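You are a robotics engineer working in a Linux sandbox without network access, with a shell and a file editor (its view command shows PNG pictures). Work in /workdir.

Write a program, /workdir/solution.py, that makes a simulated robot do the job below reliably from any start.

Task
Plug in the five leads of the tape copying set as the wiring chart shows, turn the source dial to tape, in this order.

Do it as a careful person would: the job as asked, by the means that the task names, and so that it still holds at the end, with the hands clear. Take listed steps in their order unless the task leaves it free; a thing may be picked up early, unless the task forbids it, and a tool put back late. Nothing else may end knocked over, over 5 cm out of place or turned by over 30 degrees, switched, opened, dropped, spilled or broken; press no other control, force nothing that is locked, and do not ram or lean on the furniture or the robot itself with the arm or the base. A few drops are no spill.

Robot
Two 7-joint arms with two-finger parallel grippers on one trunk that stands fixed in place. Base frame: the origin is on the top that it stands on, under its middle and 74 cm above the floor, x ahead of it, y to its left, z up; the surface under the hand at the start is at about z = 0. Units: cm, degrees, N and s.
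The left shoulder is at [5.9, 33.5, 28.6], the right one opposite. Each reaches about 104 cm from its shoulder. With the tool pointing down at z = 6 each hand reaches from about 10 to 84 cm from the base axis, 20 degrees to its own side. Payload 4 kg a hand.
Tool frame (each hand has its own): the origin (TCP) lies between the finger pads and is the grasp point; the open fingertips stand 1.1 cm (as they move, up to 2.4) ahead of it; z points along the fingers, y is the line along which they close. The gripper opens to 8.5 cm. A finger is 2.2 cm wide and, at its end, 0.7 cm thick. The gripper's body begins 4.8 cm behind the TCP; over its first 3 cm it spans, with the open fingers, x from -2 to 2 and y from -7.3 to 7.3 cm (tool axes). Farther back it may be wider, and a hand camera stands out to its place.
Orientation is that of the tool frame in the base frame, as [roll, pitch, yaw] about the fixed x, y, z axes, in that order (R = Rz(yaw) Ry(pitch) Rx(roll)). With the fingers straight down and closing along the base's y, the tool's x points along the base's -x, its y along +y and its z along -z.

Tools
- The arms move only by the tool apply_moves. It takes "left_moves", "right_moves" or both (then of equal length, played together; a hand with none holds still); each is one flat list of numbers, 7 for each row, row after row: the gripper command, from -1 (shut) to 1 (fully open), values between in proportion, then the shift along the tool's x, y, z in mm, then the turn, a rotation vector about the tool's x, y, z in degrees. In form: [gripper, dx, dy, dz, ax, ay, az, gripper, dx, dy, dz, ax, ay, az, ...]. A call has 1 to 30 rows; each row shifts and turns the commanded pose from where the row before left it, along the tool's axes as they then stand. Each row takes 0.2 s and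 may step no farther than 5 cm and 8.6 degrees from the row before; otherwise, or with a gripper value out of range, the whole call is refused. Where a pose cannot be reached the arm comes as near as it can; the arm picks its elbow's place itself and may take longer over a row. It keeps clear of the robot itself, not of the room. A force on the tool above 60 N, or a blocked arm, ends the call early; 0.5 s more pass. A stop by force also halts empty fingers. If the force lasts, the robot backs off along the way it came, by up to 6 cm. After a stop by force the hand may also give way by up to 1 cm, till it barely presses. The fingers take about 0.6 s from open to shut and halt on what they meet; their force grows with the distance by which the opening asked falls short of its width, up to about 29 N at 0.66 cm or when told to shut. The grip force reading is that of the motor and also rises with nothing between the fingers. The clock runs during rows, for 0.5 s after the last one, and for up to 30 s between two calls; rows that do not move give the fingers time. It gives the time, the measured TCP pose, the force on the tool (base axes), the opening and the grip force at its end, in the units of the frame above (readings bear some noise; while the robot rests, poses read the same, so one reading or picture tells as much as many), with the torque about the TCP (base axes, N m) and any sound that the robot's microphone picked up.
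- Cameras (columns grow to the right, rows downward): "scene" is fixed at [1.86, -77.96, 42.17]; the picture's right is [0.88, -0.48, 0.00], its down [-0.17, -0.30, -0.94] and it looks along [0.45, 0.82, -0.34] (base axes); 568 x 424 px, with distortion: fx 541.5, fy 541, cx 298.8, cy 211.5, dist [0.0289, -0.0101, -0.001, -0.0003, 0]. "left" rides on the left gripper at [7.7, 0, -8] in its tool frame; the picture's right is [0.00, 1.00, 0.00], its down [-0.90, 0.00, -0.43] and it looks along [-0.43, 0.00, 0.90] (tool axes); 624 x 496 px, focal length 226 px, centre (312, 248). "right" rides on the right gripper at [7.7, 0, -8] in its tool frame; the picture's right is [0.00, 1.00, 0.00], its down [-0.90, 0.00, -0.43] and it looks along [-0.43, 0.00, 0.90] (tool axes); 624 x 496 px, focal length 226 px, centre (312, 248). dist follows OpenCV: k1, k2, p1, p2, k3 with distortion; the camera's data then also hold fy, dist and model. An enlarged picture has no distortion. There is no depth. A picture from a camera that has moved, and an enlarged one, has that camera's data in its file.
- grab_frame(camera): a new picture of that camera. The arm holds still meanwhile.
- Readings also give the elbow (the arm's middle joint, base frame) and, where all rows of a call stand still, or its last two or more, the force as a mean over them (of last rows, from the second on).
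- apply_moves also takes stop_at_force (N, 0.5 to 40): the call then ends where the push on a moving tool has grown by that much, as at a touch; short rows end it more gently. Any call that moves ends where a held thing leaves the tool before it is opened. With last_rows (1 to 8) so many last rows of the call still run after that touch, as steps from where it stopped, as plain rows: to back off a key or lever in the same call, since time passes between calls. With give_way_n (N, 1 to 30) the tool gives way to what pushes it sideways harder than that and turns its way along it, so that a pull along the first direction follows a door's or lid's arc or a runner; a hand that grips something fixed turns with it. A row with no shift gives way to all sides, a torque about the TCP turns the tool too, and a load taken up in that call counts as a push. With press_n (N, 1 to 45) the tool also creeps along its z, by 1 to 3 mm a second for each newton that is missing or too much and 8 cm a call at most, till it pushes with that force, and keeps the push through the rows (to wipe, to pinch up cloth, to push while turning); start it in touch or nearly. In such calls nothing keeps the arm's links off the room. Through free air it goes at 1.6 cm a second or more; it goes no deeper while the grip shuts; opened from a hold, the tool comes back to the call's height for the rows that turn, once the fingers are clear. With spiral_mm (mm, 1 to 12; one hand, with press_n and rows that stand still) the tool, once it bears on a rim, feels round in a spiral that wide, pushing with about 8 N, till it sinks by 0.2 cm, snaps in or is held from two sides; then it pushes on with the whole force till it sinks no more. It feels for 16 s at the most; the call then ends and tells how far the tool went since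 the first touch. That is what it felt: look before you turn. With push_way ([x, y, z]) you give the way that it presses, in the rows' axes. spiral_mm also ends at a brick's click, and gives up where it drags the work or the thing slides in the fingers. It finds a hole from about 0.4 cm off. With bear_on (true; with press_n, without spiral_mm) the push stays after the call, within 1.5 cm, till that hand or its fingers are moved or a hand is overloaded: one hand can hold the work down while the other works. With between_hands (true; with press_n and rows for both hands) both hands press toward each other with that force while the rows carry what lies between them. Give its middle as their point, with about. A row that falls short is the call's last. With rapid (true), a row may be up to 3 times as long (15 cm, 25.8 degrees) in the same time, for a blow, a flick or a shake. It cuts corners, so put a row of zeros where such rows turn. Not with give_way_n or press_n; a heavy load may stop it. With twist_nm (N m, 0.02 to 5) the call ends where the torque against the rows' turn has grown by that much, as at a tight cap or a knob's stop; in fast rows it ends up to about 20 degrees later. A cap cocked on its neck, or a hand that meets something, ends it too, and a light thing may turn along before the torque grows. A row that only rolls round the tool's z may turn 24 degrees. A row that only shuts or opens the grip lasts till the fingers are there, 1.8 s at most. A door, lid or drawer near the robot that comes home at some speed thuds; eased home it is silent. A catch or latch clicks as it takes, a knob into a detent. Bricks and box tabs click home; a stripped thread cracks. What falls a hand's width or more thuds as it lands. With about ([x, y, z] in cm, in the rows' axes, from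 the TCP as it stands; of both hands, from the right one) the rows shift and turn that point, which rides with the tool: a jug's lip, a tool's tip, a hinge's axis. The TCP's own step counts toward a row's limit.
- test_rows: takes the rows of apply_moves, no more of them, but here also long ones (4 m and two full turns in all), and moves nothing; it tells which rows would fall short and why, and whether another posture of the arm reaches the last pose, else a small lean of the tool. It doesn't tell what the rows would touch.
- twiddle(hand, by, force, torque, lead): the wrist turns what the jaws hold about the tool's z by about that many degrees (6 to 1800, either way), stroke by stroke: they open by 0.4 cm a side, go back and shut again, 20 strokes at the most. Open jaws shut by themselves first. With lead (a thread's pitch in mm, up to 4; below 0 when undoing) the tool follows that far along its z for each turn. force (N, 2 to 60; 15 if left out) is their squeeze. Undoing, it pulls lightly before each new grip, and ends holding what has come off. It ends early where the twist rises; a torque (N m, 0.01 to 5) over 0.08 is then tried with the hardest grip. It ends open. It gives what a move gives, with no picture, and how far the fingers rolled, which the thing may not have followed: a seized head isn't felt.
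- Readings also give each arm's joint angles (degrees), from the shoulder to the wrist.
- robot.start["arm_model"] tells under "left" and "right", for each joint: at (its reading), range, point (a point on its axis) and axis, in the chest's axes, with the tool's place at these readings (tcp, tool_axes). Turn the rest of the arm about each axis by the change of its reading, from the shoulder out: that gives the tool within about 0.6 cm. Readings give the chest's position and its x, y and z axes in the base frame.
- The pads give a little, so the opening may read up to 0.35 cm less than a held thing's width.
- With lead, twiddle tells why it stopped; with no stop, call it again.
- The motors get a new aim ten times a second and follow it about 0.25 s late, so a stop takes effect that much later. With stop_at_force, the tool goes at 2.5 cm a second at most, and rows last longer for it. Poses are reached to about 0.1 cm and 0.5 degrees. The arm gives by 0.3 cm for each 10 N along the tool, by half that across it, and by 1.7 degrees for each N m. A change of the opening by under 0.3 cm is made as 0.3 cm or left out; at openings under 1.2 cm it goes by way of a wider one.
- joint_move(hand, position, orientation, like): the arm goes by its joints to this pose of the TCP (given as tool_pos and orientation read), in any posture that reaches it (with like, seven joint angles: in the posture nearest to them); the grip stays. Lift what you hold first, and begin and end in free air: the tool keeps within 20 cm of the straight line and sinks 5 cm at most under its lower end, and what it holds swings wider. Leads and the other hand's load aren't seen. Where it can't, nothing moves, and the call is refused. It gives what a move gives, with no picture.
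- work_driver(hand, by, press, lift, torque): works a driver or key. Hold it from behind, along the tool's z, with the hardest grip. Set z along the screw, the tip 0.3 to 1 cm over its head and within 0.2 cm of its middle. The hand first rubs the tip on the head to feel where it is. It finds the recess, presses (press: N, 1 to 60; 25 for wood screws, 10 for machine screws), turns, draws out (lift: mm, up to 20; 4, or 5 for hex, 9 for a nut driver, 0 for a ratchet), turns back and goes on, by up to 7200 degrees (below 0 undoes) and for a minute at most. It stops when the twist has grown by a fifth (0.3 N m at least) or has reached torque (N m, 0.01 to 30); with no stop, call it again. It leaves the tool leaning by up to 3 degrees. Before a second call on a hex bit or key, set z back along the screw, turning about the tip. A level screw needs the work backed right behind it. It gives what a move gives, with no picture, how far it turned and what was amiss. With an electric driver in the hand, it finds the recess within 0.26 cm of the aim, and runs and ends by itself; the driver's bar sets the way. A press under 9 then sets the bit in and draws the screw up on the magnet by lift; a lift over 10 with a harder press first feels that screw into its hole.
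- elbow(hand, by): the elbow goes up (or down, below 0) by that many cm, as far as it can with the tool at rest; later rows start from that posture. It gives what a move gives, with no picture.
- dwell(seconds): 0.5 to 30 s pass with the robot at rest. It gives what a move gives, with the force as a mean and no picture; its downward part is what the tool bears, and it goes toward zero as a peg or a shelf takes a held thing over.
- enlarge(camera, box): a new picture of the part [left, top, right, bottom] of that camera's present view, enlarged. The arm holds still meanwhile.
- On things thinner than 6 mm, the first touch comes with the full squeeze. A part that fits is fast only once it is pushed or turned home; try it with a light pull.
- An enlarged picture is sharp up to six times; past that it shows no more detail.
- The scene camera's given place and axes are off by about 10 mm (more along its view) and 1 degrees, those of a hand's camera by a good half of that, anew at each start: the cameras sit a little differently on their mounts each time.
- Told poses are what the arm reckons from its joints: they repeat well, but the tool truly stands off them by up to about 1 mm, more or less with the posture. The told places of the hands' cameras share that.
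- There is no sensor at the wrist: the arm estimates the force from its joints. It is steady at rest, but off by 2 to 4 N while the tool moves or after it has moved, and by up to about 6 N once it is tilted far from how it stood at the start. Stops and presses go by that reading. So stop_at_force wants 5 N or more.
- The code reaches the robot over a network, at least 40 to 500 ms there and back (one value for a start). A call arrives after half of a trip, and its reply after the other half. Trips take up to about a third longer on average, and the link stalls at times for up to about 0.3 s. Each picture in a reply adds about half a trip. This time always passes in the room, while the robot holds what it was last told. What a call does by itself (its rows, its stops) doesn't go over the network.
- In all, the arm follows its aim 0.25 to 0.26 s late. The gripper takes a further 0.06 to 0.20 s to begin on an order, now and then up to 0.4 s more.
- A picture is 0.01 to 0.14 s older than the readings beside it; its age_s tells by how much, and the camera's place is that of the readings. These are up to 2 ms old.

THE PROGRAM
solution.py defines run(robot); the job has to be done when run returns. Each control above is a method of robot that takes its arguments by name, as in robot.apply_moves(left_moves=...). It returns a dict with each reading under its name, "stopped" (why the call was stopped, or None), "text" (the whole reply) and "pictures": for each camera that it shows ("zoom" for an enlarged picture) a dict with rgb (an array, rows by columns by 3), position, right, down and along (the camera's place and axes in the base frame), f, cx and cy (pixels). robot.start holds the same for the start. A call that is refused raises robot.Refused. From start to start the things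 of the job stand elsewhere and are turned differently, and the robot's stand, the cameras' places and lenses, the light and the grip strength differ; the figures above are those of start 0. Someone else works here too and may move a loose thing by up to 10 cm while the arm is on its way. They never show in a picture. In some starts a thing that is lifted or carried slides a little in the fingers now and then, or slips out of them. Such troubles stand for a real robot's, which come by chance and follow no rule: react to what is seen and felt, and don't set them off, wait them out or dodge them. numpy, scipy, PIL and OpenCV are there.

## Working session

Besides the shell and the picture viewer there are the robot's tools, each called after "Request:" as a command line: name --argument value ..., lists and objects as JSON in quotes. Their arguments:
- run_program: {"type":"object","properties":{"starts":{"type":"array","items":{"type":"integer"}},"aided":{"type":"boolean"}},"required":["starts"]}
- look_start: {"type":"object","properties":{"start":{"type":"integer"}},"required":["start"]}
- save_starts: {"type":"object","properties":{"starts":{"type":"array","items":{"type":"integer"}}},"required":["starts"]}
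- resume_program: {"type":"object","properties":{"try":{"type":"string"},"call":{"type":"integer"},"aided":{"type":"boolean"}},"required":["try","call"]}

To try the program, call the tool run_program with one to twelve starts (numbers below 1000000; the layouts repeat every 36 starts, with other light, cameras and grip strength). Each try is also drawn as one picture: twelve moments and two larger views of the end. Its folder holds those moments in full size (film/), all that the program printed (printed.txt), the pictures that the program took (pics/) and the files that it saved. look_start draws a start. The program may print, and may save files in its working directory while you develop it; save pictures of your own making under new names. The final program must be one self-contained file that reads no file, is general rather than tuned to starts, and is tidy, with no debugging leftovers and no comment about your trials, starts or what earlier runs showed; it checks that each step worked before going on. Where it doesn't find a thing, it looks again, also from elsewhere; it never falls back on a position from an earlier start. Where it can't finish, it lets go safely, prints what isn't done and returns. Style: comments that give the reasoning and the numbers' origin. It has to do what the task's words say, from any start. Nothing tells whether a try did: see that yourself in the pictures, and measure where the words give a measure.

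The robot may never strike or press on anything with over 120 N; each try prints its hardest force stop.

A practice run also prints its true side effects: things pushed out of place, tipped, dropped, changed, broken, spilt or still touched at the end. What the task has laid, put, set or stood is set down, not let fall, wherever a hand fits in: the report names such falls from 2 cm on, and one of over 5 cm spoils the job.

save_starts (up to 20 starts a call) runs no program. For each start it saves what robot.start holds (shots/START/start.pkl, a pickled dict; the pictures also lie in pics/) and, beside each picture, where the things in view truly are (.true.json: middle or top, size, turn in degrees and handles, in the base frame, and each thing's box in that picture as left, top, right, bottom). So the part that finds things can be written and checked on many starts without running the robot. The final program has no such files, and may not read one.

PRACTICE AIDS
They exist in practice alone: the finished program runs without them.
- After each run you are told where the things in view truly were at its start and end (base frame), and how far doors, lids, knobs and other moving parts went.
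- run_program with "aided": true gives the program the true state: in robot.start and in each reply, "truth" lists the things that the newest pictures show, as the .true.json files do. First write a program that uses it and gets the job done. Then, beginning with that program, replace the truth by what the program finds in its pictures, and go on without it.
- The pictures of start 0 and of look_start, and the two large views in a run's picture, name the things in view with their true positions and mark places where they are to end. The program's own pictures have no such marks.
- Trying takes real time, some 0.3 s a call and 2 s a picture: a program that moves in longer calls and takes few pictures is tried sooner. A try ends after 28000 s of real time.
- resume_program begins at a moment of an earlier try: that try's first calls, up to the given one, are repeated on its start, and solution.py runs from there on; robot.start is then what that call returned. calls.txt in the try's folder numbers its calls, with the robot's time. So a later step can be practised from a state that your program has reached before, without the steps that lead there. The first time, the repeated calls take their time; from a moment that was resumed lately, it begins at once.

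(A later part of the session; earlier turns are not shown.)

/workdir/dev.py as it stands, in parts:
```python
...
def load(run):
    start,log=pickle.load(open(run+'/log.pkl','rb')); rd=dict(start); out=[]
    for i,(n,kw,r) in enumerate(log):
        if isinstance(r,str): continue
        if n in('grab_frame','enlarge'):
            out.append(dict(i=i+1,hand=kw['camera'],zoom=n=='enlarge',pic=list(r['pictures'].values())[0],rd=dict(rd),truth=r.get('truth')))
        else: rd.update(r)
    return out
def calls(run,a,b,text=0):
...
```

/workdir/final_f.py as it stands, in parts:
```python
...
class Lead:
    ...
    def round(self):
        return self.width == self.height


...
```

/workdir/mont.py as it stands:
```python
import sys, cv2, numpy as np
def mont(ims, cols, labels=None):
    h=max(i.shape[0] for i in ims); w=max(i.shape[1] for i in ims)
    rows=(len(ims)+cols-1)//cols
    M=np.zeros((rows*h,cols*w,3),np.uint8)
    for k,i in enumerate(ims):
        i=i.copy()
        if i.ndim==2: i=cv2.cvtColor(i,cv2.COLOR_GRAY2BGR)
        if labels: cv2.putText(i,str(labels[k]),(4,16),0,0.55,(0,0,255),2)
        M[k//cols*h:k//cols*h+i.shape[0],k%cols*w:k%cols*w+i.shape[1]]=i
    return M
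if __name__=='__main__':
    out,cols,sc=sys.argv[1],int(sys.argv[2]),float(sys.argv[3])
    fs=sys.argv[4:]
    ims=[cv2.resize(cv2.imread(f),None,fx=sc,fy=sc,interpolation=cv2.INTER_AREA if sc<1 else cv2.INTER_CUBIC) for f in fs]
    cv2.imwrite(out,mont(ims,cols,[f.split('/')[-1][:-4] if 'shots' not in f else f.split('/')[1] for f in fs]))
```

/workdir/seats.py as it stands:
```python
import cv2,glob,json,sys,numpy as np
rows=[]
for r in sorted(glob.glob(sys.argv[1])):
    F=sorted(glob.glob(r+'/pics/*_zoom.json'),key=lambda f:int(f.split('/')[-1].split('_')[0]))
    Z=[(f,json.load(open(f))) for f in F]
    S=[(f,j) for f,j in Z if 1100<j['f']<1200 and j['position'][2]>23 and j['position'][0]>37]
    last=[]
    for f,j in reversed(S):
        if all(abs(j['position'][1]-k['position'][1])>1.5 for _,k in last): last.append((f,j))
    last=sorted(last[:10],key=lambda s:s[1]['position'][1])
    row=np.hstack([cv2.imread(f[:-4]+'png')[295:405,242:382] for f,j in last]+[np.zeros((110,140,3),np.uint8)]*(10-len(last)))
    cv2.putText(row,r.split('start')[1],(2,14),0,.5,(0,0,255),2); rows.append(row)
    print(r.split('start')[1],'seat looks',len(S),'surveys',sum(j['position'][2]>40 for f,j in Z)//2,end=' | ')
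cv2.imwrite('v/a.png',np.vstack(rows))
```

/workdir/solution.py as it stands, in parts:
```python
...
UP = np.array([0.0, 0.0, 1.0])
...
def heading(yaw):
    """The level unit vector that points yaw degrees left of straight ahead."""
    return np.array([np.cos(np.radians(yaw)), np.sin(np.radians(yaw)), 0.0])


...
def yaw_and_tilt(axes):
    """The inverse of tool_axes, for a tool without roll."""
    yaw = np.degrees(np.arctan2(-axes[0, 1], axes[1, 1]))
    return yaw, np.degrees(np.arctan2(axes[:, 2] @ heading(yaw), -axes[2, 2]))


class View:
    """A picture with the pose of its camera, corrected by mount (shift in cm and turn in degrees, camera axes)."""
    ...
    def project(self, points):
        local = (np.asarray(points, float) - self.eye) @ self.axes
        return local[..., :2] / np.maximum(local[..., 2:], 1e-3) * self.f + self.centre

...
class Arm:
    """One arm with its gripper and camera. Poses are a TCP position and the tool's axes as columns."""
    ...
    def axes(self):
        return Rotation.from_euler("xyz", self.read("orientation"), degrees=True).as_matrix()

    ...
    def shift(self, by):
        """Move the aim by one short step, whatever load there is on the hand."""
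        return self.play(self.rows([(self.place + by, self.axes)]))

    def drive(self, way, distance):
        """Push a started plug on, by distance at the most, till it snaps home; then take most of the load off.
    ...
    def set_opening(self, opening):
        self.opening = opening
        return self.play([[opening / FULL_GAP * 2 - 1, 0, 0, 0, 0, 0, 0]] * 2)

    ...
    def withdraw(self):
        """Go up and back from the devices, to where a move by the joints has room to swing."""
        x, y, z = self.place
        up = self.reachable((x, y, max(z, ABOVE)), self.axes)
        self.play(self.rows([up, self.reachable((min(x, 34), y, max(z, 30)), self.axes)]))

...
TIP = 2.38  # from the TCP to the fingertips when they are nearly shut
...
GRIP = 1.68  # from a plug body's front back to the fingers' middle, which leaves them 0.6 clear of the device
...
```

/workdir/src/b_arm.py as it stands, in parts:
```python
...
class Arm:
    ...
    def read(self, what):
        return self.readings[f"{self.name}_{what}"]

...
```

```bash
cd /workdir && ls runs | tail -30 && ls runs/053_start147727 && cat runs/053_start147727/printed.txt && sed -n 1,12p runs/053_start147727/calls.txt
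```

```text
049_start8111
050_start8111
051_start47196
051_start47665
051_start48135
051_start48608
051_start49078
051_start49550
051_start50032
051_start50502
051_start50971
051_start51440
051_start51909
051_start52379
052_start19
052_start46
052_start50502
052_start71
053_start144038
053_start144653
053_start145267
053_start145881
053_start146497
053_start147111
053_start147727
053_start148340
053_start148954
053_start149570
053_start150185
053_start150802
calls.txt
film
film.png
pics
printed.txt
solution.py
All five leads are plugged in and the dial is at TAPE.
1 1.1 s apply_moves
2 6.8 s joint_move
3 8.1 s apply_moves
4 13.2 s joint_move
5 19.4 s joint_move
6 21.2 s apply_moves
7 21.6 s grab_frame
8 24.6 s apply_moves
9 25.0 s grab_frame
10 27.4 s apply_moves
11 27.7 s grab_frame
12 29.8 s apply_moves
```

```bash
cd /workdir && cat src/f_grip.py && sed -n 1,90p src/d_devices.py && sed -n 1,60p src/e_leads.py
```

```text
# ---------------------------------------------------------------- a plug in the hand

TIP = 2.38  # from the TCP to the fingertips when they are nearly shut
FINGER = 1.1  # half the width of a finger
GRIP = 1.68  # from a plug body's front back to the fingers' middle, which leaves them 0.6 clear of the device
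ANY_GRIP = (GRIP, 0.6, 2.4, BODY + FINGER + 0.2)  # for a plug that is only moved; the last is on its strain relief
PLAY = 0.9  # by how much the fingers open wider than a plug, to take it or let it go


def gripper_points(opening):
    """Points on the outline of the fingers, the gripper's body, the wrist and the camera, in the tool frame."""
    half = opening / 2
    slices = ((2.4, 1.1, half + 0.7), (0.8, 1.1, half + 1.3), (-1.4, 1.4, half + 1.9), (-3.0, 1.4, min(half + 3.2, 7.0)),
              (-4.8, 1.9, min(half + 5.0, 7.3)), (-6.3, 1.9, 7.3), (-7.8, 1.9, 7.3))
    points = [(x, y, z) for z, deep, wide in slices for x in (-deep, deep) for y in np.linspace(-wide, wide, 9)]
    for z, radius in ((-8.8, 2.3), (-8.8, 3.3), (-8.8, 4.3), (-8.8, 5.3), (-11.0, 5.3), (-14.0, 5.3), (-17.0, 5.3)):
        points += [radius * heading(angle) + z * UP for angle in range(0, 360, 20)]
    points += itertools.product((5.0, 7.7, 10.4), (-2.4, 0.0, 2.4), (-6.0, -11.0))
    return np.array(points)


def clearance(pose, opening, devices):
    """How near the hand comes to any of the devices."""
    place, axes = pose
    points = place + gripper_points(opening) @ axes.T
    return min(device.distance(points) for device in devices)


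@dataclass
class Grip:
    """A way to hold a level plug: the tool leans by tilt, and its fingertips reach drop below the plug's axis."""
    tilt: float
    drop: float
    behind: float = GRIP
    turn: float = 0.0  # 180 puts the camera on the side of the pin

    @classmethod
    def from_table(cls, plug, tilt, behind, turn):
        """Half a centimetre past the axis, or as low as it goes: the fingers' corners stay a millimetre above the table."""
        lean = tilt - plug.dip * np.cos(np.radians(turn))
        room = plug.front[2] + behind * np.sin(np.radians(plug.dip)) - 0.1 - FINGER * abs(np.sin(np.radians(lean)))
        return cls(tilt, min(0.5, room), behind, turn)

    @classmethod
    def behind_body(cls, tilt):
        """On the thin strain relief: the fingers' front edges bear on the back of the body and cannot slip."""
        return cls(tilt, max(0.7, 0.2 + FINGER * np.sin(np.radians(tilt))), BODY + FINGER * np.cos(np.radians(tilt)) + 0.3)

    def pose(self, front, yaw, dip=0.0):
        """The tool's pose that puts the plug's front there, with its nose down by dip."""
        frame = turned([0, 0, yaw]) @ turned([0, dip, 0])
        axes = frame @ tool_axes(self.turn, self.tilt)
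        return front - frame @ (self.behind, 0, self.drop) - TIP * axes[:, 2], axes

    def seen_shift(self, view, tool, lead):
        """By how much the held plug's front, seen against the wood, lies further ahead than it should."""
        place, axes = tool
        frame = axes @ tool_axes(0, self.tilt).T
        front = place + TIP * axes[:, 2] + frame @ (self.behind, 0, self.drop)
        image = log_colours(view)
        tints = image[..., (0, 2)] - image[..., 1:2]
        wood = np.median(view.sample((front + patch((-5.5, -4.0), (-2.5, 2.5)) @ frame.T[:2])[None], tints)[0], axis=0)
        # From behind and above, the outline is the front's upper rim to either side of the pin.
        left = np.r_[np.linspace(0.5, 0.67, 5), -np.linspace(0.5, 0.67, 5)] * lead.width / 2
        up = np.sqrt(lead.width ** 2 / 4 - left ** 2) if lead.round else lead.height / 2 + 0 * left
        rim, steps = front + np.stack([0 * left, left, up], 1) @ frame.T, np.linspace(0.7, -0.7, 71)
        share = (view.sample(rim[:, None] + steps[:, None] * frame[:, 0], tints) - wood) @ lead.tint \
            / np.dot(lead.tint, lead.tint)
        sides = cv2.blur(share.reshape(2, 5, -1).mean(1), (3, 1))
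        inside = sides > max(0.4, 0.6 * np.percentile(sides, 85))
        return np.mean([steps[row.argmax()] if row.any() else -1.0 for row in inside])


# ---------------------------------------------------------------- the devices and their sockets

SOCKET_Z = 3.6  # height of every socket's middle
RING = 0.93  # radius of a round socket's coloured ring
FRAME = (1.22, 0.85)  # half width and half height of a data socket's blue frame


@dataclass(eq=False)
class Device:
    """A box with sockets in its front. Its pose is the middle of the front, at the sockets' height, and its yaw."""
    name: str
    size: tuple  # width, depth, height
    sockets: dict  # label: (cm left of the middle, the log ratio of its red, green and blue to the front's)
    front: np.ndarray = None
    yaw: float = 0.0
    plugged: dict = dataclasses.field(default_factory=dict)  # label: whether the plug in that socket is home

    def socket(self, label):
        return self.front + self.sockets[label][0] * heading(self.yaw + 90)

    def distance(self, points):
        """How far outside of the box the nearest of the points is; below zero inside."""
        width, depth, height = self.size
        local = (points - self.front) @ turned([0, 0, self.yaw]) - (depth / 2, 0, height / 2 - SOCKET_Z)
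        beyond = abs(local) - (depth / 2, width / 2, height / 2)
        return float((np.linalg.norm(beyond.clip(0), axis=1) + beyond.max(1).clip(None, 0)).min())

    def corners(self, bottom=0.0):
        width, depth, height = self.size
        return np.array([self.front + heading(self.yaw) * x + heading(self.yaw + 90) * y + UP * (z - SOCKET_Z)
                         for x in (0, depth) for y in (-width / 2, width / 2) for z in (bottom, height)])


def copying_set():
    """The five devices from left to right; sizes and colours are as measured in calibrated pictures."""
    return {device.name: device for device in (
        Device("battery pack", (7.0, 11.0, 7.0), {"9V OUT": (0.0, (1.0, 0.85, 0.1))}),
        Device("cassette player", (21.0, 11.0, 7.0), {
            "9V IN": (7.9, (0.15, 0.02, -0.6)), "REC L": (3.9, (0.24, 0.25, 0.24)), "REC R": (0.4, (-0.05, -0.75, -0.9)),
            "PLAY L": (-4.1, (0.24, 0.25, 0.24)), "PLAY R": (-7.9, (-0.05, -0.75, -0.9))}),
        Device("audio converter", (20.0, 11.0, 7.0), {
            "IN L": (7.6, (1.0, 0.95, 0.8)), "IN R": (4.0, (0.68, -0.08, -0.3)), "MIC": (0.2, (0.9, 0.62, 0.6)),
            "DATA": (-3.7, (0.03, 0.18, 0.4)), "SPKR": (-7.6, (0.13, 0.48, 0.0))}),
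        Device("disk drive", (6.0, 11.0, 10.0), {"DATA": (0.0, (-0.23, -0.03, 0.3))}),
        Device("small speaker", (9.0, 11.0, 14.0), {"IN": (0.0, (-0.7, -0.37, -0.66))}))}


def outline(label, count=40):
    """Points (left, up) round a socket's ring or frame, with their outward normals."""
    if label != "DATA":
        angles = np.linspace(0, 2 * np.pi, count, endpoint=False)
        normals = np.stack([np.cos(angles), np.sin(angles)], 1)
        return normals * RING, normals
    normals = np.repeat([[0, 1], [0, -1], [1, 0], [-1, 0]], count // 4, axis=0)
    along = np.tile(np.linspace(-0.75, 0.75, count // 4), 4)[:, None] * abs(normals[:, ::-1])
    return (normals + along) * FRAME, normals.astype(float)


def on_front(flat, yaw):
    """(left, up) pairs on a device's front as offsets in space."""
    return flat[..., :1] * heading(yaw + 90) + flat[..., 1:] * UP


def log_colours(view):
    """In logarithms, a step between two colours is the same in any light. The 4 keeps dark noise down."""
    return np.log(cv2.GaussianBlur(view.rgb.astype(np.float32), (0, 0), 0.7) + 4)


def socket_likeness(views, label, contrast, places, yaw):
    """For a grid of places, how well the step in colour all round a socket's outline shows there, up to 1."""
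    contrast = np.array(contrast, np.float32)
    edge, normals = outline(label, 12)
    scores = []
    for view, image in views:
        score = 0
        for point, normal in zip(edge, normals):
            step = view.sample(places + on_front(point - 0.24 * normal, yaw), image) \
                - view.sample(places + on_front(point + 0.24 * normal, yaw), image)
            share = step @ contrast / (contrast @ contrast)
            stray = np.linalg.norm(step - share[..., None] * contrast, axis=-1) / np.linalg.norm(contrast)
            score = score + np.clip(np.minimum(share, 2.5 - share), -0.3, 0.9) / 0.9 - np.minimum(stray, 0.5)
        scores.append(np.where(view.sees(places), score / len(edge), 0))
    # A finger or a cord may hide the socket in some of the views.
    return np.sort(scores, axis=0)[len(views) // 2:].mean(0)


def find_device(views, device, x_range, y_range):
    """The best (likeness, front, yaw) for a device whose front's middle lies in the given ranges."""


# ---------------------------------------------------------------- the leads on the table

BODY = 2.6  # length of a plug's body; its strain relief adds RELIEF behind
RELIEF = 1.1


@dataclass
class Lead:
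    colour: str
    ends: tuple  # the (device, socket) pairs that the wiring chart joins with it
    tint: tuple  # log(red / green) and log(blue / green) of its plastic, less those of the table's wood
    berth: float  # how far left of the row's middle it is laid to be out of the way of the leads before it
    width: float = 1.2  # of a plug's body
    height: float = 1.2
    pin: float = 1.4  # length of the metal part

    @property
    def round(self):
        return self.width == self.height


# The set's wiring chart, in the order of work; each lead's ends are named from left to right.
LEADS = (
    Lead("white", (("cassette player", "PLAY L"), ("audio converter", "IN L")), (-0.16, 0.30), -12),
    Lead("red", (("cassette player", "PLAY R"), ("audio converter", "IN R")), (0.68, 0.25), 30),
    Lead("yellow", (("battery pack", "9V OUT"), ("cassette player", "9V IN")), (0.0, -0.56), 53, pin=0.9),
    Lead("blue", (("audio converter", "DATA"), ("disk drive", "DATA")), (-0.53, 0.82), -30, 1.7, 1.0, 0.9),
    Lead("green", (("audio converter", "SPKR"), ("small speaker", "IN")), (-0.73, -0.10), -53))
SOCKETS = [(lead, end) for lead in LEADS for end in lead.ends]


@dataclass(eq=False)
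class Plug:
    """A loose plug: the middle of its body's front, the way that it points and by how much its nose dips."""
    lead: Lead
    front: np.ndarray
    yaw: float
    likeness: float = 0.0
    dip: float = 0.0

    def at(self, ahead, left=0.0):
        return self.front + np.asarray(ahead)[..., None] * heading(self.yaw) \
            + np.asarray(left)[..., None] * heading(self.yaw + 90)


def triangulate(lead, sightings):
    """A lying plug in space, from two (eye, plug as drawn on the table's map) pairs taken from either side of it.

    A bent cord lifts a plug's tail by up to 25 degrees, and a plug may lie on another cord."""
    rays = [(eye, (plug.at(-BODY / 2) - eye) / np.linalg.norm(plug.at(-BODY / 2) - eye)) for eye, plug in sightings]
    across = [np.eye(3) - np.outer(ray, ray) for _, ray in rays]
    middle = np.linalg.solve(sum(across), sum(part @ eye for part, (eye, _) in zip(across, rays)))
    axis = np.cross(*(np.cross(ray, heading(plug.yaw)) for (_, ray), (_, plug) in zip(rays, sightings)))
    axis *= np.sign(axis @ heading(sightings[0][1].yaw)) / np.linalg.norm(axis)
    yaw, dip = np.degrees([np.arctan2(axis[1], axis[0]), -np.arcsin(axis[2])])
    note('stereo', middle, 'dip %.1f' % dip, 'apart %.0f' % np.degrees(np.arccos(rays[0][1] @ rays[1][1])), [round(plug.likeness, 2) for _, plug in sightings])
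    dip *= abs(dip) > 3  # less is within the error of the measurement
    sin, cos = np.sin(np.radians(dip)), np.cos(np.radians(dip))
```

```bash
cd /workdir && ls shots | head -3; ls shots/0 shots/0/pics | head -20; python3 - <<'E'
import json,glob
f=glob.glob('shots/0/pics/*scene*.true.json') or glob.glob('shots/0/*.true.json')
print(f); print(open(f[0]).read()[:2500])
E
tail -45 runs/053_start147727/calls.txt
```

```text
0
1
10
shots/0:
pics
start.pkl

shots/0/pics:
000_left.json
000_left.png
000_left.true.json
000_right.json
000_right.png
000_right.true.json
000_scene.json
000_scene.png
000_scene.true.json
['shots/0/pics/000_scene.true.json']
{"time_s": 0.0, "things": [{"name": "red lead", "centre": [22.2, 26.8, 0.3], "corners": [[31.2, 22.4, 0.6], [32.0, 28.8, 0.6], [15.0, 29.7, 0.2], [14.5, 25.7, 0.2]], "top_z": 0.6, "box": [159, 221, 192, 240]}, {"name": "red plug", "centre": [34.3, 28.5, 0.6], "size": [1.2, 1.2, 5.1], "yaw": -97.0, "tilt": 90, "foot_top_z": [0.0, 1.2], "box": [186, 217, 210, 224]}, {"name": "red plug", "centre": [33.6, 22.2, 0.6], "size": [1.2, 1.2, 5.1], "yaw": -97.0, "tilt": 90, "foot_top_z": [0.0, 1.2], "box": [192, 227, 217, 235]}, {"name": "yellow lead", "centre": [22.0, 9.1, 0.3], "corners": [[15.1, 5.4, 0.2], [32.1, 8.6, 0.6], [30.3, 14.8, 0.6], [14.3, 9.0, 0.2]], "top_z": 0.6, "box": [158, 246, 221, 284]}, {"name": "yellow plug", "centre": [32.3, 15.4, 0.6], "size": [1.2, 1.2, 4.6], "yaw": -74.0, "tilt": 90, "foot_top_z": [0.0, 1.2], "box": [201, 238, 221, 248]}, {"name": "yellow plug", "centre": [34.1, 9.2, 0.6], "size": [1.2, 1.2, 4.6], "yaw": -74.0, "tilt": 90, "foot_top_z": [0.0, 1.2], "box": [221, 247, 241, 258]}, {"name": "green lead", "centre": [23.7, 0.2, 0.3], "corners": [[16.1, -2.0, 0.2], [33.2, -3.1, 0.6], [33.2, 3.3, 0.6],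 [16.4, 2.7, 0.2]], "top_z": 0.6, "box": [155, 266, 253, 307]}, {"name": "green plug", "centre": [35.6, 3.3, 0.6], "size": [1.2, 1.2, 5.1], "yaw": -90.0, "tilt": 90, "foot_top_z": [0.0, 1.2], "box": [237, 259, 265, 268]}, {"name": "green plug", "centre": [35.6, -3.1, 0.6], "size": [1.2, 1.2, 5.1], "yaw": -90.0, "tilt": 90, "foot_top_z": [0.0, 1.2], "box": [252, 272, 281, 283]}, {"name": "white lead", "centre": [27.1, -20.0, 0.2], "corners": [[37.3, -23.8, 0.6], [35.6, -17.6, 0.6], [19.5, -17.5, 0.2], [19.6, -21.6, 0.2]], "top_z": 0.6, "box": [200, 316, 342, 369]}, {"name": "white plug", "centre": [37.9, -17.0, 0.6], "size": [1.2, 1.2, 5.1], "yaw": -75.0, "tilt": 90, "foot_top_z": [0.0, 1.2], "box": [308, 305, 333, 319]}, {"name": "white plug", "centre": [39.5, -23.2, 0.6], "size": [1.2, 1.2, 5.1], "yaw": -75.0, "tilt": 90, "foot_top_z": [0.0, 1.2], "box": [340, 320, 365, 336]}, {"name": "blue lead", "centre": [21.0, -26.3, 0.3], "corners": [[30.2, -30.2, 0.5], [30.7, -23.8, 0.5], [14.5, -23.4, 0.2], [13.6, -28.3, 0.2]], "top_z": 0.5, "box": [170, 347, 321, 418]}, {"name": "blue plug", "centre": [32.8, -23.9, 0.5], "size": [1.7, 1.0, 4.6], "yaw": -94.0, "tilt": 90, "foot_top_z": [0.0, 1.0], "box": [299, 336, 332, 353]}, {"name": "blue plug", "centre": [32.3, -30.3, 0.5], "size": [1.7, 1.0, 4.6], "yaw": -94.0, "tilt": 90, "foot_top_z": [
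668 1386.2 s test_rows
669 1387.9 s apply_moves
670 1388.2 s enlarge
671 1388.8 s test_rows
672 1390.3 s apply_moves
673 1390.7 s enlarge
674 1391.3 s test_rows
675 1393.2 s apply_moves
676 1393.5 s enlarge
677 1396.2 s apply_moves
678 1402.2 s joint_move
679 1408.3 s joint_move
680 1408.7 s test_rows
681 1411.6 s apply_moves
682 1411.9 s enlarge
683 1412.5 s test_rows
684 1414.4 s apply_moves
685 1414.7 s enlarge
686 1415.3 s test_rows
687 1417.2 s apply_moves
688 1417.6 s enlarge
689 1419.5 s apply_moves
690 1419.9 s test_rows
691 1423.9 s apply_moves
692 1424.2 s enlarge
693 1424.8 s enlarge
694 1425.3 s test_rows
695 1427.2 s apply_moves
696 1427.5 s enlarge
697 1428.2 s test_rows
698 1431.0 s apply_moves
699 1431.4 s enlarge
700 1433.4 s apply_moves
701 1433.8 s test_rows
702 1436.8 s apply_moves
703 1438.8 s apply_moves
704 1440.5 s apply_moves
705 1447.4 s apply_moves
706 1448.8 s apply_moves
707 1450.1 s apply_moves
708 1450.5 s test_rows
709 1453.4 s apply_moves
710 1453.7 s enlarge
711 1456.5 s apply_moves
712 1462.3 s joint_move
```

```bash
cd /workdir && grep -v "^[0-9]* *step" runs/052_start50502/notes.txt | grep -E "DONE|STARTED|in socket|pushed short|regrip"; python3 t38.py 'runs/052_*'
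```

```text
302 pushed short 0.32 higher 0.06 [-0.4, 0.9, -0.3] False
307 DONE ('cassette player', 'PLAY L') [-2.0, 1.9, -1.0] [ 0.01 -0.06  0.02]
340 pushed short -0.05 higher 0.06 [-3.3, -0.8, -2.0] True
342 DONE ('audio converter', 'IN L') [-5.0, -1.4, -2.0] [ 0.04 -0.02  0.01]
379 pushed short 0.40 higher 0.06 [-2.9, -1.7, 0.4] False
385 DONE ('audio converter', 'IN R') [-3.2, -2.5, -3.7] [ 0.14 -0.18  0.08]
418 pushed short 0.43 higher 0.06 [-2.0, 1.5, 0.8] False
424 DONE ('cassette player', 'PLAY R') [-3.6, 0.2, -0.4] [ 0.03 -0.08 -0.01]
454 pushed short 0.04 higher 0.06 [4.1, -0.6, -2.9] True
458 DONE ('cassette player', '9V IN') [2.7, -1.9, -2.8] [ 0.08 -0.04  0.02]
488 pushed short -0.07 higher 0.06 [-1.4, -1.1, -0.8] True
491 DONE ('battery pack', '9V OUT') [-4.4, -1.4, 0.8] [ 0.09 -0.04 -0.  ]
527 pushed short 0.02 higher 0.06 [1.0, -2.8, -0.6] True
530 DONE ('audio converter', 'DATA') [-2.1, -1.3, 0.6] [-0.02 -0.11  0.01]
563 pushed short 0.45 higher 0.06 [-5.1, -0.5, 0.7] False
569 DONE ('disk drive', 'DATA') [-4.8, -4.9, 2.4] [-0.03 -0.09  0.03]
600 pushed short 0.40 higher 0.06 [-5.3, -4.0, 0.6] False
605 DONE ('audio converter', 'SPKR') [-6.7, -2.3, 1.5] [-0.02 -0.02  0.02]
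635 pushed short -0.10 higher 0.06 [-4.6, -2.1, 0.8] True
637 DONE ('small speaker', 'IN') [-5.4, -4.6, -0.4] [ 0.08 -0.09 -0.01]
642 in socket ('small speaker', 'IN') [-0.   0.1] yaw 0.0 like 0.98
645 in socket ('disk drive', 'DATA') [0.03 0.  ] yaw -0.0 like 0.99
648 in socket ('audio converter', 'SPKR') [ 0.03 -0.  ] yaw 0.0 like 0.99
651 in socket ('audio converter', 'DATA') [0.03 0.02] yaw 0.8 like 0.98
654 in socket ('audio converter', 'IN R') [ 0.03 -0.  ] yaw 0.0 like 1.00
657 in socket ('audio converter', 'IN L') [ 0.03 -0.  ] yaw 0.0 like 0.99
660 in socket ('cassette player', 'PLAY R') [-0.    0.07] yaw 0.0 like 0.99
663 in socket ('cassette player', 'PLAY L') [0.03 0.02] yaw 0.8 like 0.96
669 in socket ('cassette player', '9V IN') [0.03 0.  ] yaw 0.0 like 0.89
672 in socket ('battery pack', '9V OUT') [ 0.03 -0.03] yaw 0.0 like 0.86
drive 40
   gap [ 0.   -0.    0.03  0.03  0.03  0.03  0.13]
   push at snap [ 8.3   8.49 11.32 15.55 19.3  22.7  25.1 ]
   moved while unloading [-0.07 -0.04 -0.03 -0.02 -0.01  0.01  0.08]
   push after [-2.7  -0.79  2.33  3.25  4.45  5.73  6.7 ]
   moved on opening [-0.12 -0.01  0.02  0.09  0.12  0.15  0.2 ]
True [ 0.13 25.1  -0.04  5.7   0.12] ('052_start19', "('small speaker', 'IN')")
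True [ 0.03 12.   -0.03  2.4   0.09] ('052_start19', "('cassette player', 'PLAY L')")
True [ 0.03 21.8  -0.03  4.8   0.08] ('052_start19', "('audio converter', 'IN L')")
True [ 0.03 22.7  -0.01  3.8   0.1 ] ('052_start19', "('audio converter', 'IN R')")
True [ 0.03 20.3  -0.04  3.7   0.09] ('052_start19', "('cassette player', 'PLAY R')")
True [ 0.03 14.8  -0.04  1.8   0.11] ('052_start19', "('cassette player', '9V IN')")
True [ 0.03 20.2  -0.07  3.4   0.15] ('052_start19', "('battery pack', '9V OUT')")
True [ 0.03 12.4  -0.01 -0.7   0.  ] ('052_start19', "('audio converter', 'DATA')")
```

```bash
cd /workdir && tail -62 runs/052_start19/notes.txt | head -48; python3 - <<'E'
import pickle
d=pickle.load(open('runs/052_start19/dev.pkl','rb'))
print([(m['i'],m['cell'],m['hand']) for m in d['maps']][-24:])
E
```

```text
631 pushed short 0.07 higher 0.06 [-3.7, 3.7, -3.0] True
632    step [-0.01  0.03  0.  ] [-9.8, 1.1, -0.3] True 
633 DONE ('audio converter', 'SPKR') [-6.4, 4.0, -3.6] [-0.08  0.03  0.  ]
640 PLAN right green ('small speaker', 'IN') 6 cost 1.8
648 socket small speaker IN [ 47.34 -32.83   3.55] yaw 0.1 pattern 0.2 like 0.89 share 0.61
654 stereo [ 33.65 -44.4    0.73] dip 3.0 apart 40 [0.95, 0.97]
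654 plug [ 34.1  -45.62   0.59] yaw -70 dip 3
659 picked gap 1.15 high 0.01 grip 31.9
661 held -0.19 gap 1.15
664 pushed short 0.78 higher 0.06 [-3.6, -0.2, -1.2] False
665    step [-0.01  0.   -0.01] [-8.5, 1.0, 1.1]  
666    step [0.   0.   0.01] [-11.5, 0.1, 0.2]  
667    step [ 0.01 -0.01  0.02] [-16.5, 1.8, 2.1]  
668    step [0.07 0.03 0.05] [-21.8, -0.5, 4.2]  
669    step [0.09 0.02 0.06] [-26.6, 0.3, 3.7]  
670    step [0.12 0.01 0.07] [-28.9, 1.1, 2.2]  
671    step [0.13 0.01 0.06] [-29.6, -0.3, 2.4]  
672    step [0.53 0.03 0.02] [-25.1, 0.3, -1.2] True 
673 DONE ('small speaker', 'IN') [-5.7, 0.8, -3.9] [-0.29  0.06  0.01]
678 in socket ('small speaker', 'IN') [ 0.1 -0. ] yaw -0.0 like 0.97
681 in socket ('small speaker', 'IN') [ 0.1 -0. ] yaw -0.0 like 0.96
686 regrip tilt 10 right 0.76
687    step [ 0.02 -0.04 -0.04] [-7.6, 1.8, 1.0]  
688    step [ 0.03 -0.02 -0.05] [-11.0, 0.6, 1.5]  
689    step [ 0.05  0.01 -0.05] [-15.6, -1.0, 0.8]  
690    step [ 0.07  0.04 -0.03] [-20.3, 0.5, 1.0]  
691    step [ 0.08  0.03 -0.03] [-25.5, 2.0, 2.8]  
692    step [ 0.09  0.04 -0.02] [-29.6, 0.8, 1.9]  
693    step [0.1  0.05 0.  ] [-29.1, -0.4, 0.4]  
694    step [0.1  0.05 0.  ] [-30.6, 1.2, 1.0]  
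695    step [0.11 0.05 0.01] [-30.5, 1.2, 1.1]  
696    step [0.11 0.06 0.01] [-30.8, -0.2, 1.1]  
697    step [0.11 0.05 0.01] [-32.3, 1.6, 1.3]  
698    step [0.11 0.06 0.01] [-30.1, -0.3, -1.6]  
699    step [0.11 0.05 0.02] [-29.4, 1.4, -4.3]  
700    step [0.12 0.05 0.02] [-31.4, 0.1, -3.1]  
701    step [0.12 0.05 0.02] [-31.1, 1.6, -3.5]  
702    step [0.12 0.06 0.02] [-32.4, 0.0, 1.7]  
703    step [0.11 0.05 0.01] [-31.2, 1.3, 3.1]  
704    step [0.11 0.06 0.  ] [-32.2, -0.1, 5.7]  
705    step [0.11 0.06 0.01] [-29.3, -0.4, 0.6]  
706    step [0.12 0.07 0.01] [-31.4, -3.0, 1.2]  
707    step [0.12 0.07 0.01] [-31.3, -2.9, 1.1]  
708    step [0.12 0.05 0.01] [-30.4, 1.1, 1.2]  
709    step [0.12 0.04 0.01] [-29.5, 4.3, -1.5]  
710    step [0.12 0.04 0.01] [-32.0, 4.8, 1.9]  
711 STARTED ('small speaker', 'IN') [-5.3, 1.9, 0.5]
716 in socket ('small speaker', 'IN') [ 0.13 -0.  ] yaw -0.0 like 0.97
[(351, 0.1, 'left'), (365, 0.05, 'right'), (368, 0.05, 'right'), (394, 0.1, 'left'), (408, 0.05, 'right'), (419, 0.05, 'right'), (445, 0.1, 'left'), (456, 0.05, 'left'), (459, 0.05, 'left'), (481, 0.1, 'left'), (492, 0.05, 'left'), (495, 0.05, 'left'), (521, 0.1, 'right'), (535, 0.05, 'left'), (538, 0.05, 'left'), (563, 0.1, 'right'), (577, 0.05, 'left'), (580, 0.05, 'left'), (606, 0.1, 'right'), (618, 0.05, 'right'), (621, 0.05, 'right'), (640, 0.1, 'right'), (651, 0.05, 'right'), (654, 0.05, 'right')]
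```

```bash
cd /workdir && python3 seats.py 'runs/053_*' >/dev/null; python3 - <<'E'
import cv2,glob,json,numpy as np
from mont import mont
def seats(r):
    F=sorted(glob.glob(r+'/pics/*_zoom.json'),key=lambda f:int(f.split('/')[-1].split('_')[0]))
    Z=[(f,json.load(open(f))) for f in F]
    return [(f,j) for f,j in Z if 1100<j['f']<1200 and j['position'][2]>23 and j['position'][0]>37]
ims=[];names=[]
for r,k in (('runs/053_start147727',1),('runs/053_start145881',1),('runs/053_start147111',0),('runs/052_start19',0),('runs/053_start144653',0),('runs/053_start144653',1)):
    S=seats(r); last=[]
    for f,j in reversed(S):
        if all(abs(j['position'][1]-q['position'][1])>1.5 for _,q in last): last.append((f,j))
    last=sorted(last[:10],key=lambda s:s[1]['position'][1])
    f,j=last[k]; print(f,np.round(j['position'],1))
    ims.append(cv2.resize(cv2.imread(f[:-4]+'png')[270:430,232:392],None,fx=2.5,fy=2.5,interpolation=cv2.INTER_CUBIC)); names.append(r[-6:])
cv2.imwrite('v/b.png',mont(ims,3,names))
E
```

```text
runs/053_start147727/pics/720_zoom.json [ 43.9 -23.1  27.1]
runs/053_start145881/pics/810_zoom.json [ 43.8 -23.   27.1]
runs/053_start147111/pics/749_zoom.json [ 38.9 -33.6  27. ]
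runs/052_start19/pics/773_zoom.json [ 44.4 -32.9  27.1]
runs/053_start144653/pics/707_zoom.json [ 44.1 -45.8  27. ]
runs/053_start144653/pics/710_zoom.json [ 44.  -34.1  27. ]
```

View /workdir/v/b.png

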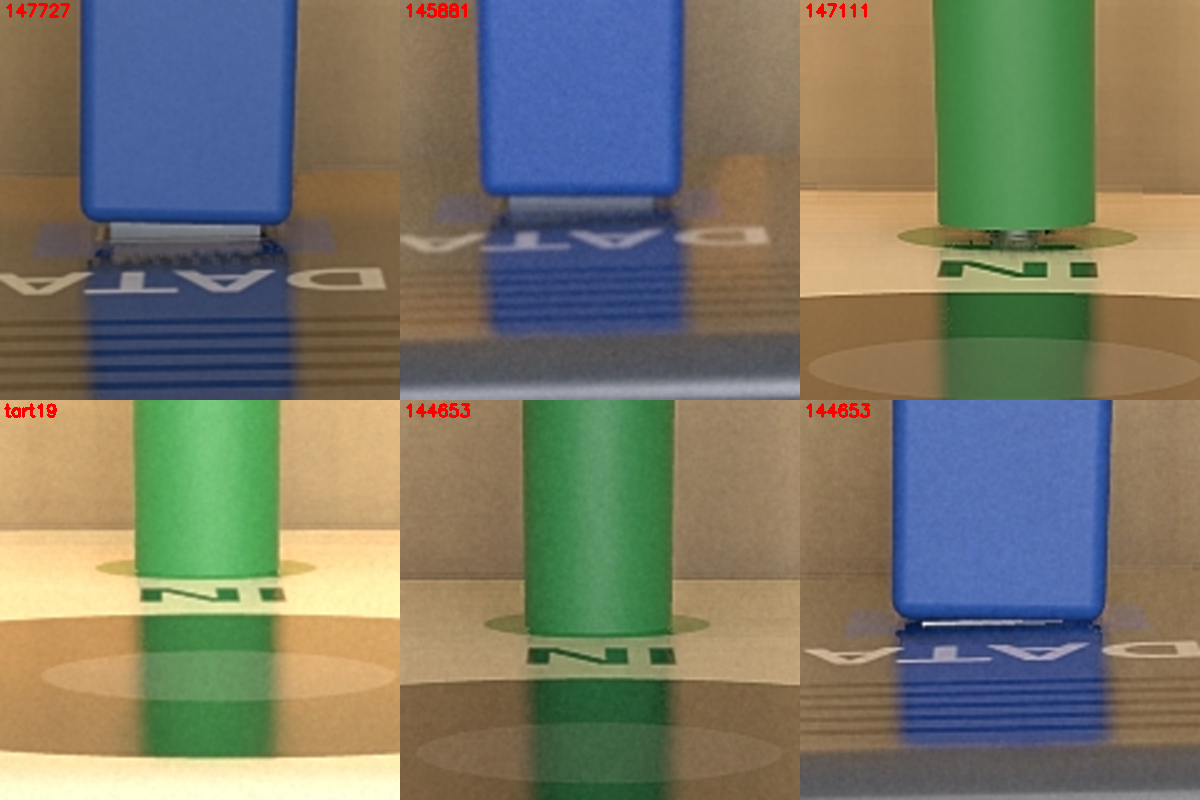

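```bash
cd /workdir && cat > t39.py <<'E'
import glob,json,sys,numpy as np
r=sys.argv[1]; a,b=int(sys.argv[2]),int(sys.argv[3])
C=[l.split() for l in open(r+'/calls.txt')]
Z=sorted(glob.glob(r+'/pics/*.json'),key=lambda f:int(f.split('/')[-1].split('_')[0]))
Z=[f for f in Z if 'zoom' in f]
k=0; t0=0
for c in C:
    s=''
    if c[3]=='enlarge':
        j=json.load(open(Z[k])); s=Z[k].split('/')[-1]+' f %.0f '%j['f']+str(np.round(j['position'],1)); k+=1
    if a<=int(c[0])<=b: print(c[0],'%.1f'%(float(c[1])-t0),c[3],s)
    t0=float(c[1])
E
python3 t39.py runs/053_start147727 545 668; ls runs/053_start147727/pics | sed -n '1,12p'
```

```text
545 2.6 apply_moves 
546 4.8 joint_move 
547 6.2 joint_move 
548 1.6 apply_moves 
549 0.5 test_rows 
550 3.1 apply_moves 
551 0.4 enlarge 607_zoom.json f 676 [ 28.6 -22.8  19.1]
552 0.6 enlarge 608_zoom.json f 1130 [ 28.6 -22.8  19.1]
553 0.5 test_rows 
554 2.0 apply_moves 
555 0.4 enlarge 611_zoom.json f 1123 [ 32.2 -12.5  19.2]
556 0.5 test_rows 
557 2.4 apply_moves 
558 0.4 enlarge 614_zoom.json f 905 [ 38.6 -22.   25.6]
559 0.8 test_rows 
560 2.8 apply_moves 
561 0.4 enlarge 617_zoom.json f 905 [ 22.7 -33.4  24.1]
562 2.5 apply_moves 
563 0.3 test_rows 
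564 2.6 apply_moves 
565 1.9 apply_moves 
566 1.7 apply_moves 
567 6.5 apply_moves 
568 0.4 enlarge 624_zoom.json f 1130 [ 28.3 -22.9  15.5]
569 4.5 apply_moves 
570 1.1 apply_moves 
571 3.4 apply_moves 
572 1.1 apply_moves 
573 1.2 apply_moves 
574 1.0 apply_moves 
575 1.1 apply_moves 
576 1.4 apply_moves 
577 1.3 apply_moves 
578 2.2 apply_moves 
579 7.8 joint_move 
580 6.2 joint_move 
581 0.3 test_rows 
582 4.5 apply_moves 
583 0.4 enlarge 640_zoom.json f 453 [ 29.  -40.   47.4]
584 0.5 enlarge 641_zoom.json f 453 [ 29.  -40.   47.4]
585 3.2 apply_moves 
586 0.4 test_rows 
587 4.3 apply_moves 
588 0.4 enlarge 645_zoom.json f 362 [ 33.4 -15.2  15.2]
589 0.6 enlarge 646_zoom.json f 1123 [ 33.4 -15.2  15.2]
590 0.5 test_rows 
591 0.4 test_rows 
592 3.0 apply_moves 
593 0.4 enlarge 650_zoom.json f 1130 [35.7 -7.3 15.3]
594 0.5 test_rows 
595 4.1 apply_moves 
596 0.4 enlarge 653_zoom.json f 905 [ 35.2 -37.7  27. ]
597 0.9 test_rows 
598 2.5 apply_moves 
599 0.4 enlarge 656_zoom.json f 905 [ 28.8 -56.8  27. ]
600 2.3 apply_moves 
601 0.4 test_rows 
602 3.1 apply_moves 
603 2.0 apply_moves 
604 1.6 apply_moves 
605 15.8 apply_moves 
606 0.4 enlarge 663_zoom.json f 1130 [ 28.8 -15.1  15. ]
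607 4.3 apply_moves 
608 1.1 apply_moves 
609 3.5 apply_moves 
610 1.1 apply_moves 
611 1.0 apply_moves 
612 1.0 apply_moves 
613 1.1 apply_moves 
614 1.1 apply_moves 
615 1.1 apply_moves 
616 1.5 apply_moves 
617 2.0 apply_moves 
618 0.4 test_rows 
619 3.5 apply_moves 
620 0.3 enlarge 678_zoom.json f 453 [ 29.  -40.   47.3]
621 0.5 enlarge 679_zoom.json f 453 [ 29.  -40.   47.3]
622 2.2 apply_moves 
623 0.3 test_rows 
624 2.7 apply_moves 
625 0.3 enlarge 683_zoom.json f 676 [ 28.7 -33.4  19. ]
626 0.6 enlarge 684_zoom.json f 1130 [ 28.7 -33.4  19. ]
627 0.5 test_rows 
628 1.9 apply_moves 
629 0.3 enlarge 687_zoom.json f 1130 [ 32.  -22.6  19.1]
630 0.6 test_rows 
631 2.6 apply_moves 
632 0.3 enlarge 690_zoom.json f 905 [ 42.1 -37.8  27. ]
633 0.7 test_rows 
634 2.5 apply_moves 
635 0.3 enlarge 693_zoom.json f 905 [ 23.3 -44.7  27. ]
636 2.4 apply_moves 
637 0.4 test_rows 
638 3.2 apply_moves 
639 2.8 apply_moves 
640 1.7 apply_moves 
641 6.9 apply_moves 
642 0.4 enlarge 700_zoom.json f 1130 [ 28.6 -33.4  15.3]
643 4.2 apply_moves 
644 1.1 apply_moves 
645 3.2 apply_moves 
646 1.1 apply_moves 
647 1.1 apply_moves 
648 1.0 apply_moves 
649 1.1 apply_moves 
650 1.0 apply_moves 
651 1.1 apply_moves 
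652 1.1 apply_moves 
653 1.0 apply_moves 
654 1.5 apply_moves 
655 1.3 apply_moves 
656 0.3 test_rows 
657 2.1 apply_moves 
658 0.3 enlarge 716_zoom.json f 1130 [ 44. -33.  27.]
659 0.7 test_rows 
660 1.9 apply_moves 
661 0.3 enlarge 720_zoom.json f 1130 [ 43.9 -23.1  27.1]
662 0.6 test_rows 
663 1.7 apply_moves 
664 0.4 enlarge 723_zoom.json f 1130 [ 44.2 -15.2  27. ]
665 0.6 test_rows 
666 1.4 apply_moves 
667 0.4 enlarge 726_zoom.json f 1134 [ 44.2 -11.4  27. ]
668 0.6 test_rows 
000_left.json
000_left.png
000_right.json
000_right.png
000_scene.json
000_scene.png
010_left.json
010_left.png
013_left.json
013_left.png
015_left.json
015_left.png
```

```bash
cd /workdir && cat > src/x_gap.py <<'E'


NOTES = []
def note(*what):
    print(' '.join(str(np.round(w, 2)) if isinstance(w, np.ndarray) else str(w) for w in what))


def run(robot):
    import pickle
    HAND = 'left'
    arm = Arm(robot, HAND, dict(robot.start)); arm.opening = 0.0
    arm.snapped = 'snap' in str(robot.start.get('heard'))
    print('start', arm.place, arm.read('orientation'), arm.read('contact_force'), robot.start.get('heard'), robot.start.get('stopped'))
    yaw, tilt = yaw_and_tilt(arm.axes); ahead = heading(yaw)
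    front = arm.place + TIP * arm.axes[:, 2] + GRIP * ahead + 0.3 * UP
    p = robot.grab_frame(camera='scene')['pictures']['scene']
    u, v = View(p, np.zeros(6)).project(front - 1.0 * ahead)
    box = [int(u - 47), int(v - 35), int(u + 47), int(v + 35)]
    shots = []
    def shot(name):
        shots.append((name, robot.enlarge(camera='scene', box=box)['pictures']['zoom']['rgb']))
    plain = arm.call
    def call(control, **kw):
        r = plain(control, **kw)
        print(len(shots), control, np.round(np.reshape(kw.get(HAND + '_moves', [0] * 7), (-1, 7))[:, 1:4].sum(0), 1), arm.place, arm.read('contact_force'), arm.read('moment'), arm.read('finger_gap'), r.get('heard'))
        shot(control)
        return r
    shot('start')
    arm.call = call
    arm.drive(ahead, 1.6)
    arm.set_opening(2.6)
    arm.shift(4 * UP - 0.5 * ahead)
    arm.withdraw()
    pickle.dump(shots, open('shots.pkl', 'wb'))
E
cat src/[a-m]_*.py src/x_gap.py > solution.py && python3 -m py_compile solution.py
```

```text
(no output)
```

Request:
resume_program --try "053_start147727" --call 571

```text
start 147727: the program ran to its end; ended at 1239 s after 20 calls; force stops 0; side effects: none; picture: runs/054_start147727/film.png
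truly, at the start (base frame, cm): red lead middle [21.0, 34.1, 0.3]; red plug middle [33.2, 32.9, 0.6], turned -111.0 degrees; red plug middle [31.0, 26.9, 0.6], turned -111.0 degrees; yellow lead middle [24.1, 19.1, 0.3]; yellow plug middle [35.5, 14.8, 0.6], turned -126.0 degrees; yellow plug middle [31.2, 9.3, 0.6], turned -126.0 degrees; green lead middle [30.6, 10.3, 0.3]; green plug middle [42.7, 12.7, 0.6], turned -93.0 degrees; green plug middle [42.3, 6.3, 0.6], turned -93.0 degrees; white lead middle [28.4, -22.8, 0.3]; white plug middle [38.9, -16.2, 0.6], turned -68.0 degrees; white plug middle [40.2, -21.4, 0.6], turned -69.0 degrees; blue lead middle [19.1, -19.9, 0.4]; blue plug middle [31.7, -22.8, 0.6], turned -112.0 degrees; blue plug middle [26.8, -27.9, 0.7], turned -116.0 degrees; source dial middle [51.8, -8.0, 8.1], turned to 0.0 degrees (shut 0.0, open 120.0)
truly, at the end (base frame, cm): red lead middle [34.4, 2.3, 1.9]; red plug middle [45.9, 8.7, 3.6], turned -90.0 degrees; red plug middle [45.9, -3.7, 3.6], turned -90.0 degrees; yellow lead middle [34.4, 28.9, 1.6]; yellow plug middle [45.7, 34.1, 3.6], turned -90.0 degrees; yellow plug middle [45.7, 24.6, 3.6], turned -90.0 degrees; green lead middle [24.7, -51.2, 0.3]; green plug middle [34.8, -48.3, 0.6], turned -109.0 degrees; green plug middle [37.5, -57.5, 0.7], turned -106.0 degrees; white lead middle [34.4, 6.0, 1.7]; white plug middle [45.9, 12.6, 3.6], turned -90.0 degrees; white plug middle [45.9, -0.1, 3.6], turned -90.0 degrees; blue lead middle [34.4, -17.0, 1.7]; blue plug middle [45.6, -11.4, 3.7], turned -90.0 degrees; blue plug middle [45.7, -23.3, 3.6], turned -91.0 degrees; source dial middle [53.0, -7.7, 8.1], turned to 0.0 degrees (shut 0.0, open 120.0)
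truly, parts that move: source dial turns from 0 (shut) to 120 (open) degrees: 0 at the start, 0 to 0 on the way, 0 at the end
start [ 44.89 -23.24   5.72] [180.0, 8.5, 179.5] [1.4, -4.4, -0.7] None stopped in row 13 (left hand): the force on the tool changed by as much as was asked; the commanded pose now lies on the row's line, as far along as the tool got
1 apply_moves [-2.9 -1.8  0.7] [ 44.88 -23.25   5.71] [-3.6, -0.2, 2.0] [0.46, 0.04, 0.16] 1.67 None
   step [-0.01 -0.01 -0.01] [-3.6, -0.2, 2.0]  
2 apply_moves [-3.1 -0.  -0.2] [ 44.89 -23.25   5.72] [-6.3, 0.6, 1.2] [0.48, 0.06, 0.22] 1.67 None
   step [ 0.   -0.01  0.  ] [-6.3, 0.6, 1.2]  
3 apply_moves [-3.   0.3  0.1] [ 44.92 -23.27   5.73] [-10.3, 1.6, 2.5] [0.4, 0.07, 0.17] 1.67 None
   step [ 0.03 -0.03  0.01] [-10.3, 1.6, 2.5]  
4 apply_moves [-3.1  0.8 -0.3] [ 44.93 -23.27   5.74] [-13.1, 1.4, 2.4] [0.32, 0.14, 0.19] 1.67 None
   step [ 0.04 -0.03  0.02] [-13.1, 1.4, 2.4]  
5 apply_moves [-3.1  0.7 -0.2] [ 45.11 -23.27   5.73] [-15.2, 1.4, 1.9] [0.38, 0.13, 0.25] 1.67 snap
   step [ 0.22 -0.03  0.01] [-15.2, 1.4, 1.9] True 
6 apply_moves [12.  -0.3  0.4] [ 45.07 -23.24   5.69] [-0.7, -3.7, -0.3] [0.1, -0.16, 0.03] 1.67 None
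7 apply_moves [0. 0. 0.] [ 45.01 -23.15   5.69] [0.1, -0.5, 0.5] [0.13, 0.09, 0.0] 2.58 None
8 apply_moves [ -1.3  -0.1 -40.3] [ 44.51 -23.18   9.7 ] [0.3, -3.5, -0.3] [0.63, 0.11, 0.07] 2.58 None
9 apply_moves [  72.4   -2.2 -216.8] [ 34.09 -23.34  30.01] [-1.3, -1.6, -0.9] [0.15, -0.2, 0.01] 2.58 None
```

```bash
cd /workdir && cp final_f.py solution.py && python3 - <<'E'
import pickle,cv2,numpy as np
from mont import mont
S=pickle.load(open('runs/054_start147727/shots.pkl','rb'))
print(S[0][1].shape)
ims=[cv2.resize(np.ascontiguousarray(s[1][130:300,190:400,::-1]),None,fx=1.6,fy=1.6,interpolation=cv2.INTER_CUBIC) for s in S]
cv2.imwrite('v/b.png',mont(ims,4,list(range(len(S)))))
E
```

```text
(421, 568, 3)
```

View /workdir/v/b.png

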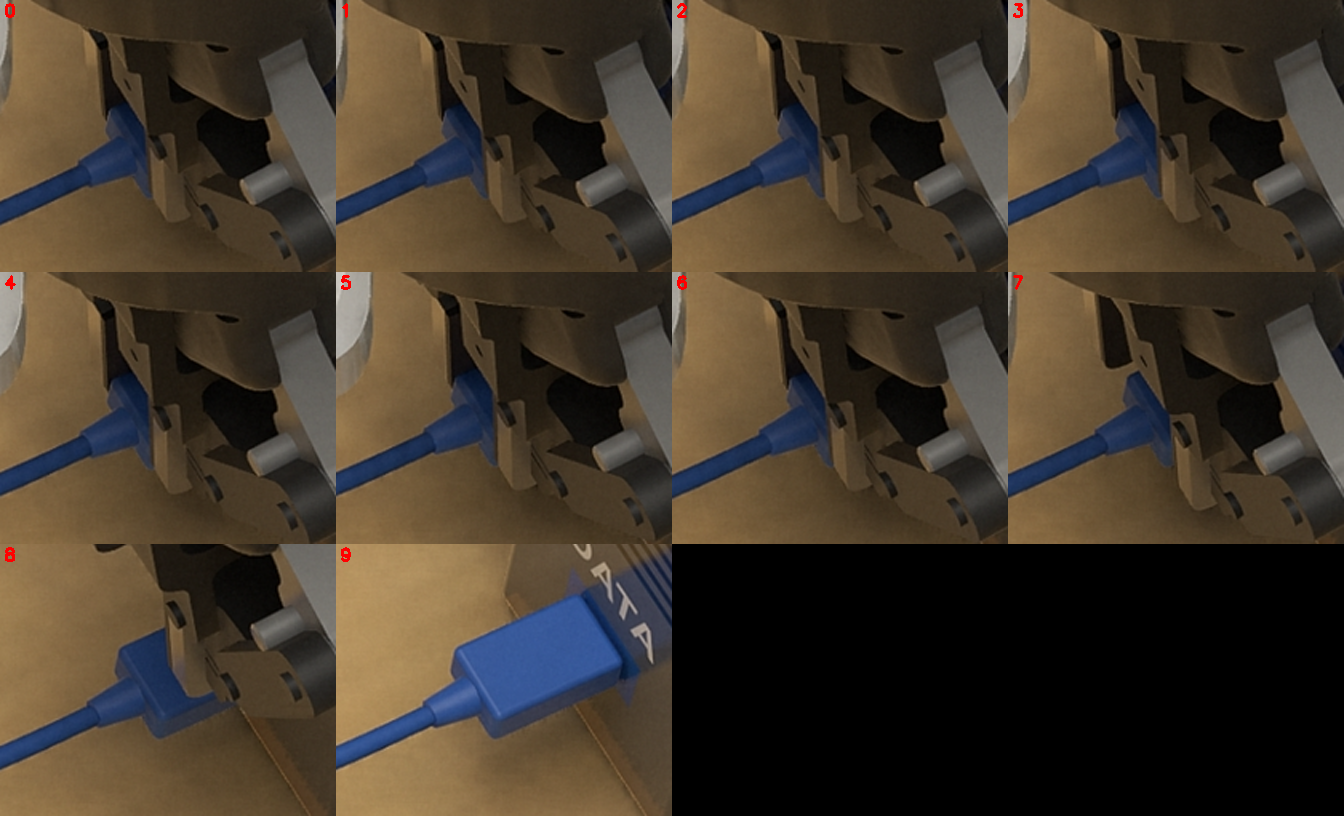

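```bash
cd /workdir && sed -e 's/    arm.drive(ahead, 1.6)\n//' src/x_gap.py | grep -v "arm.drive" > src/x_gap2.py && cat src/[a-m]_*.py src/x_gap2.py > solution.py && python3 -m py_compile solution.py
```

```text
(no output)
```

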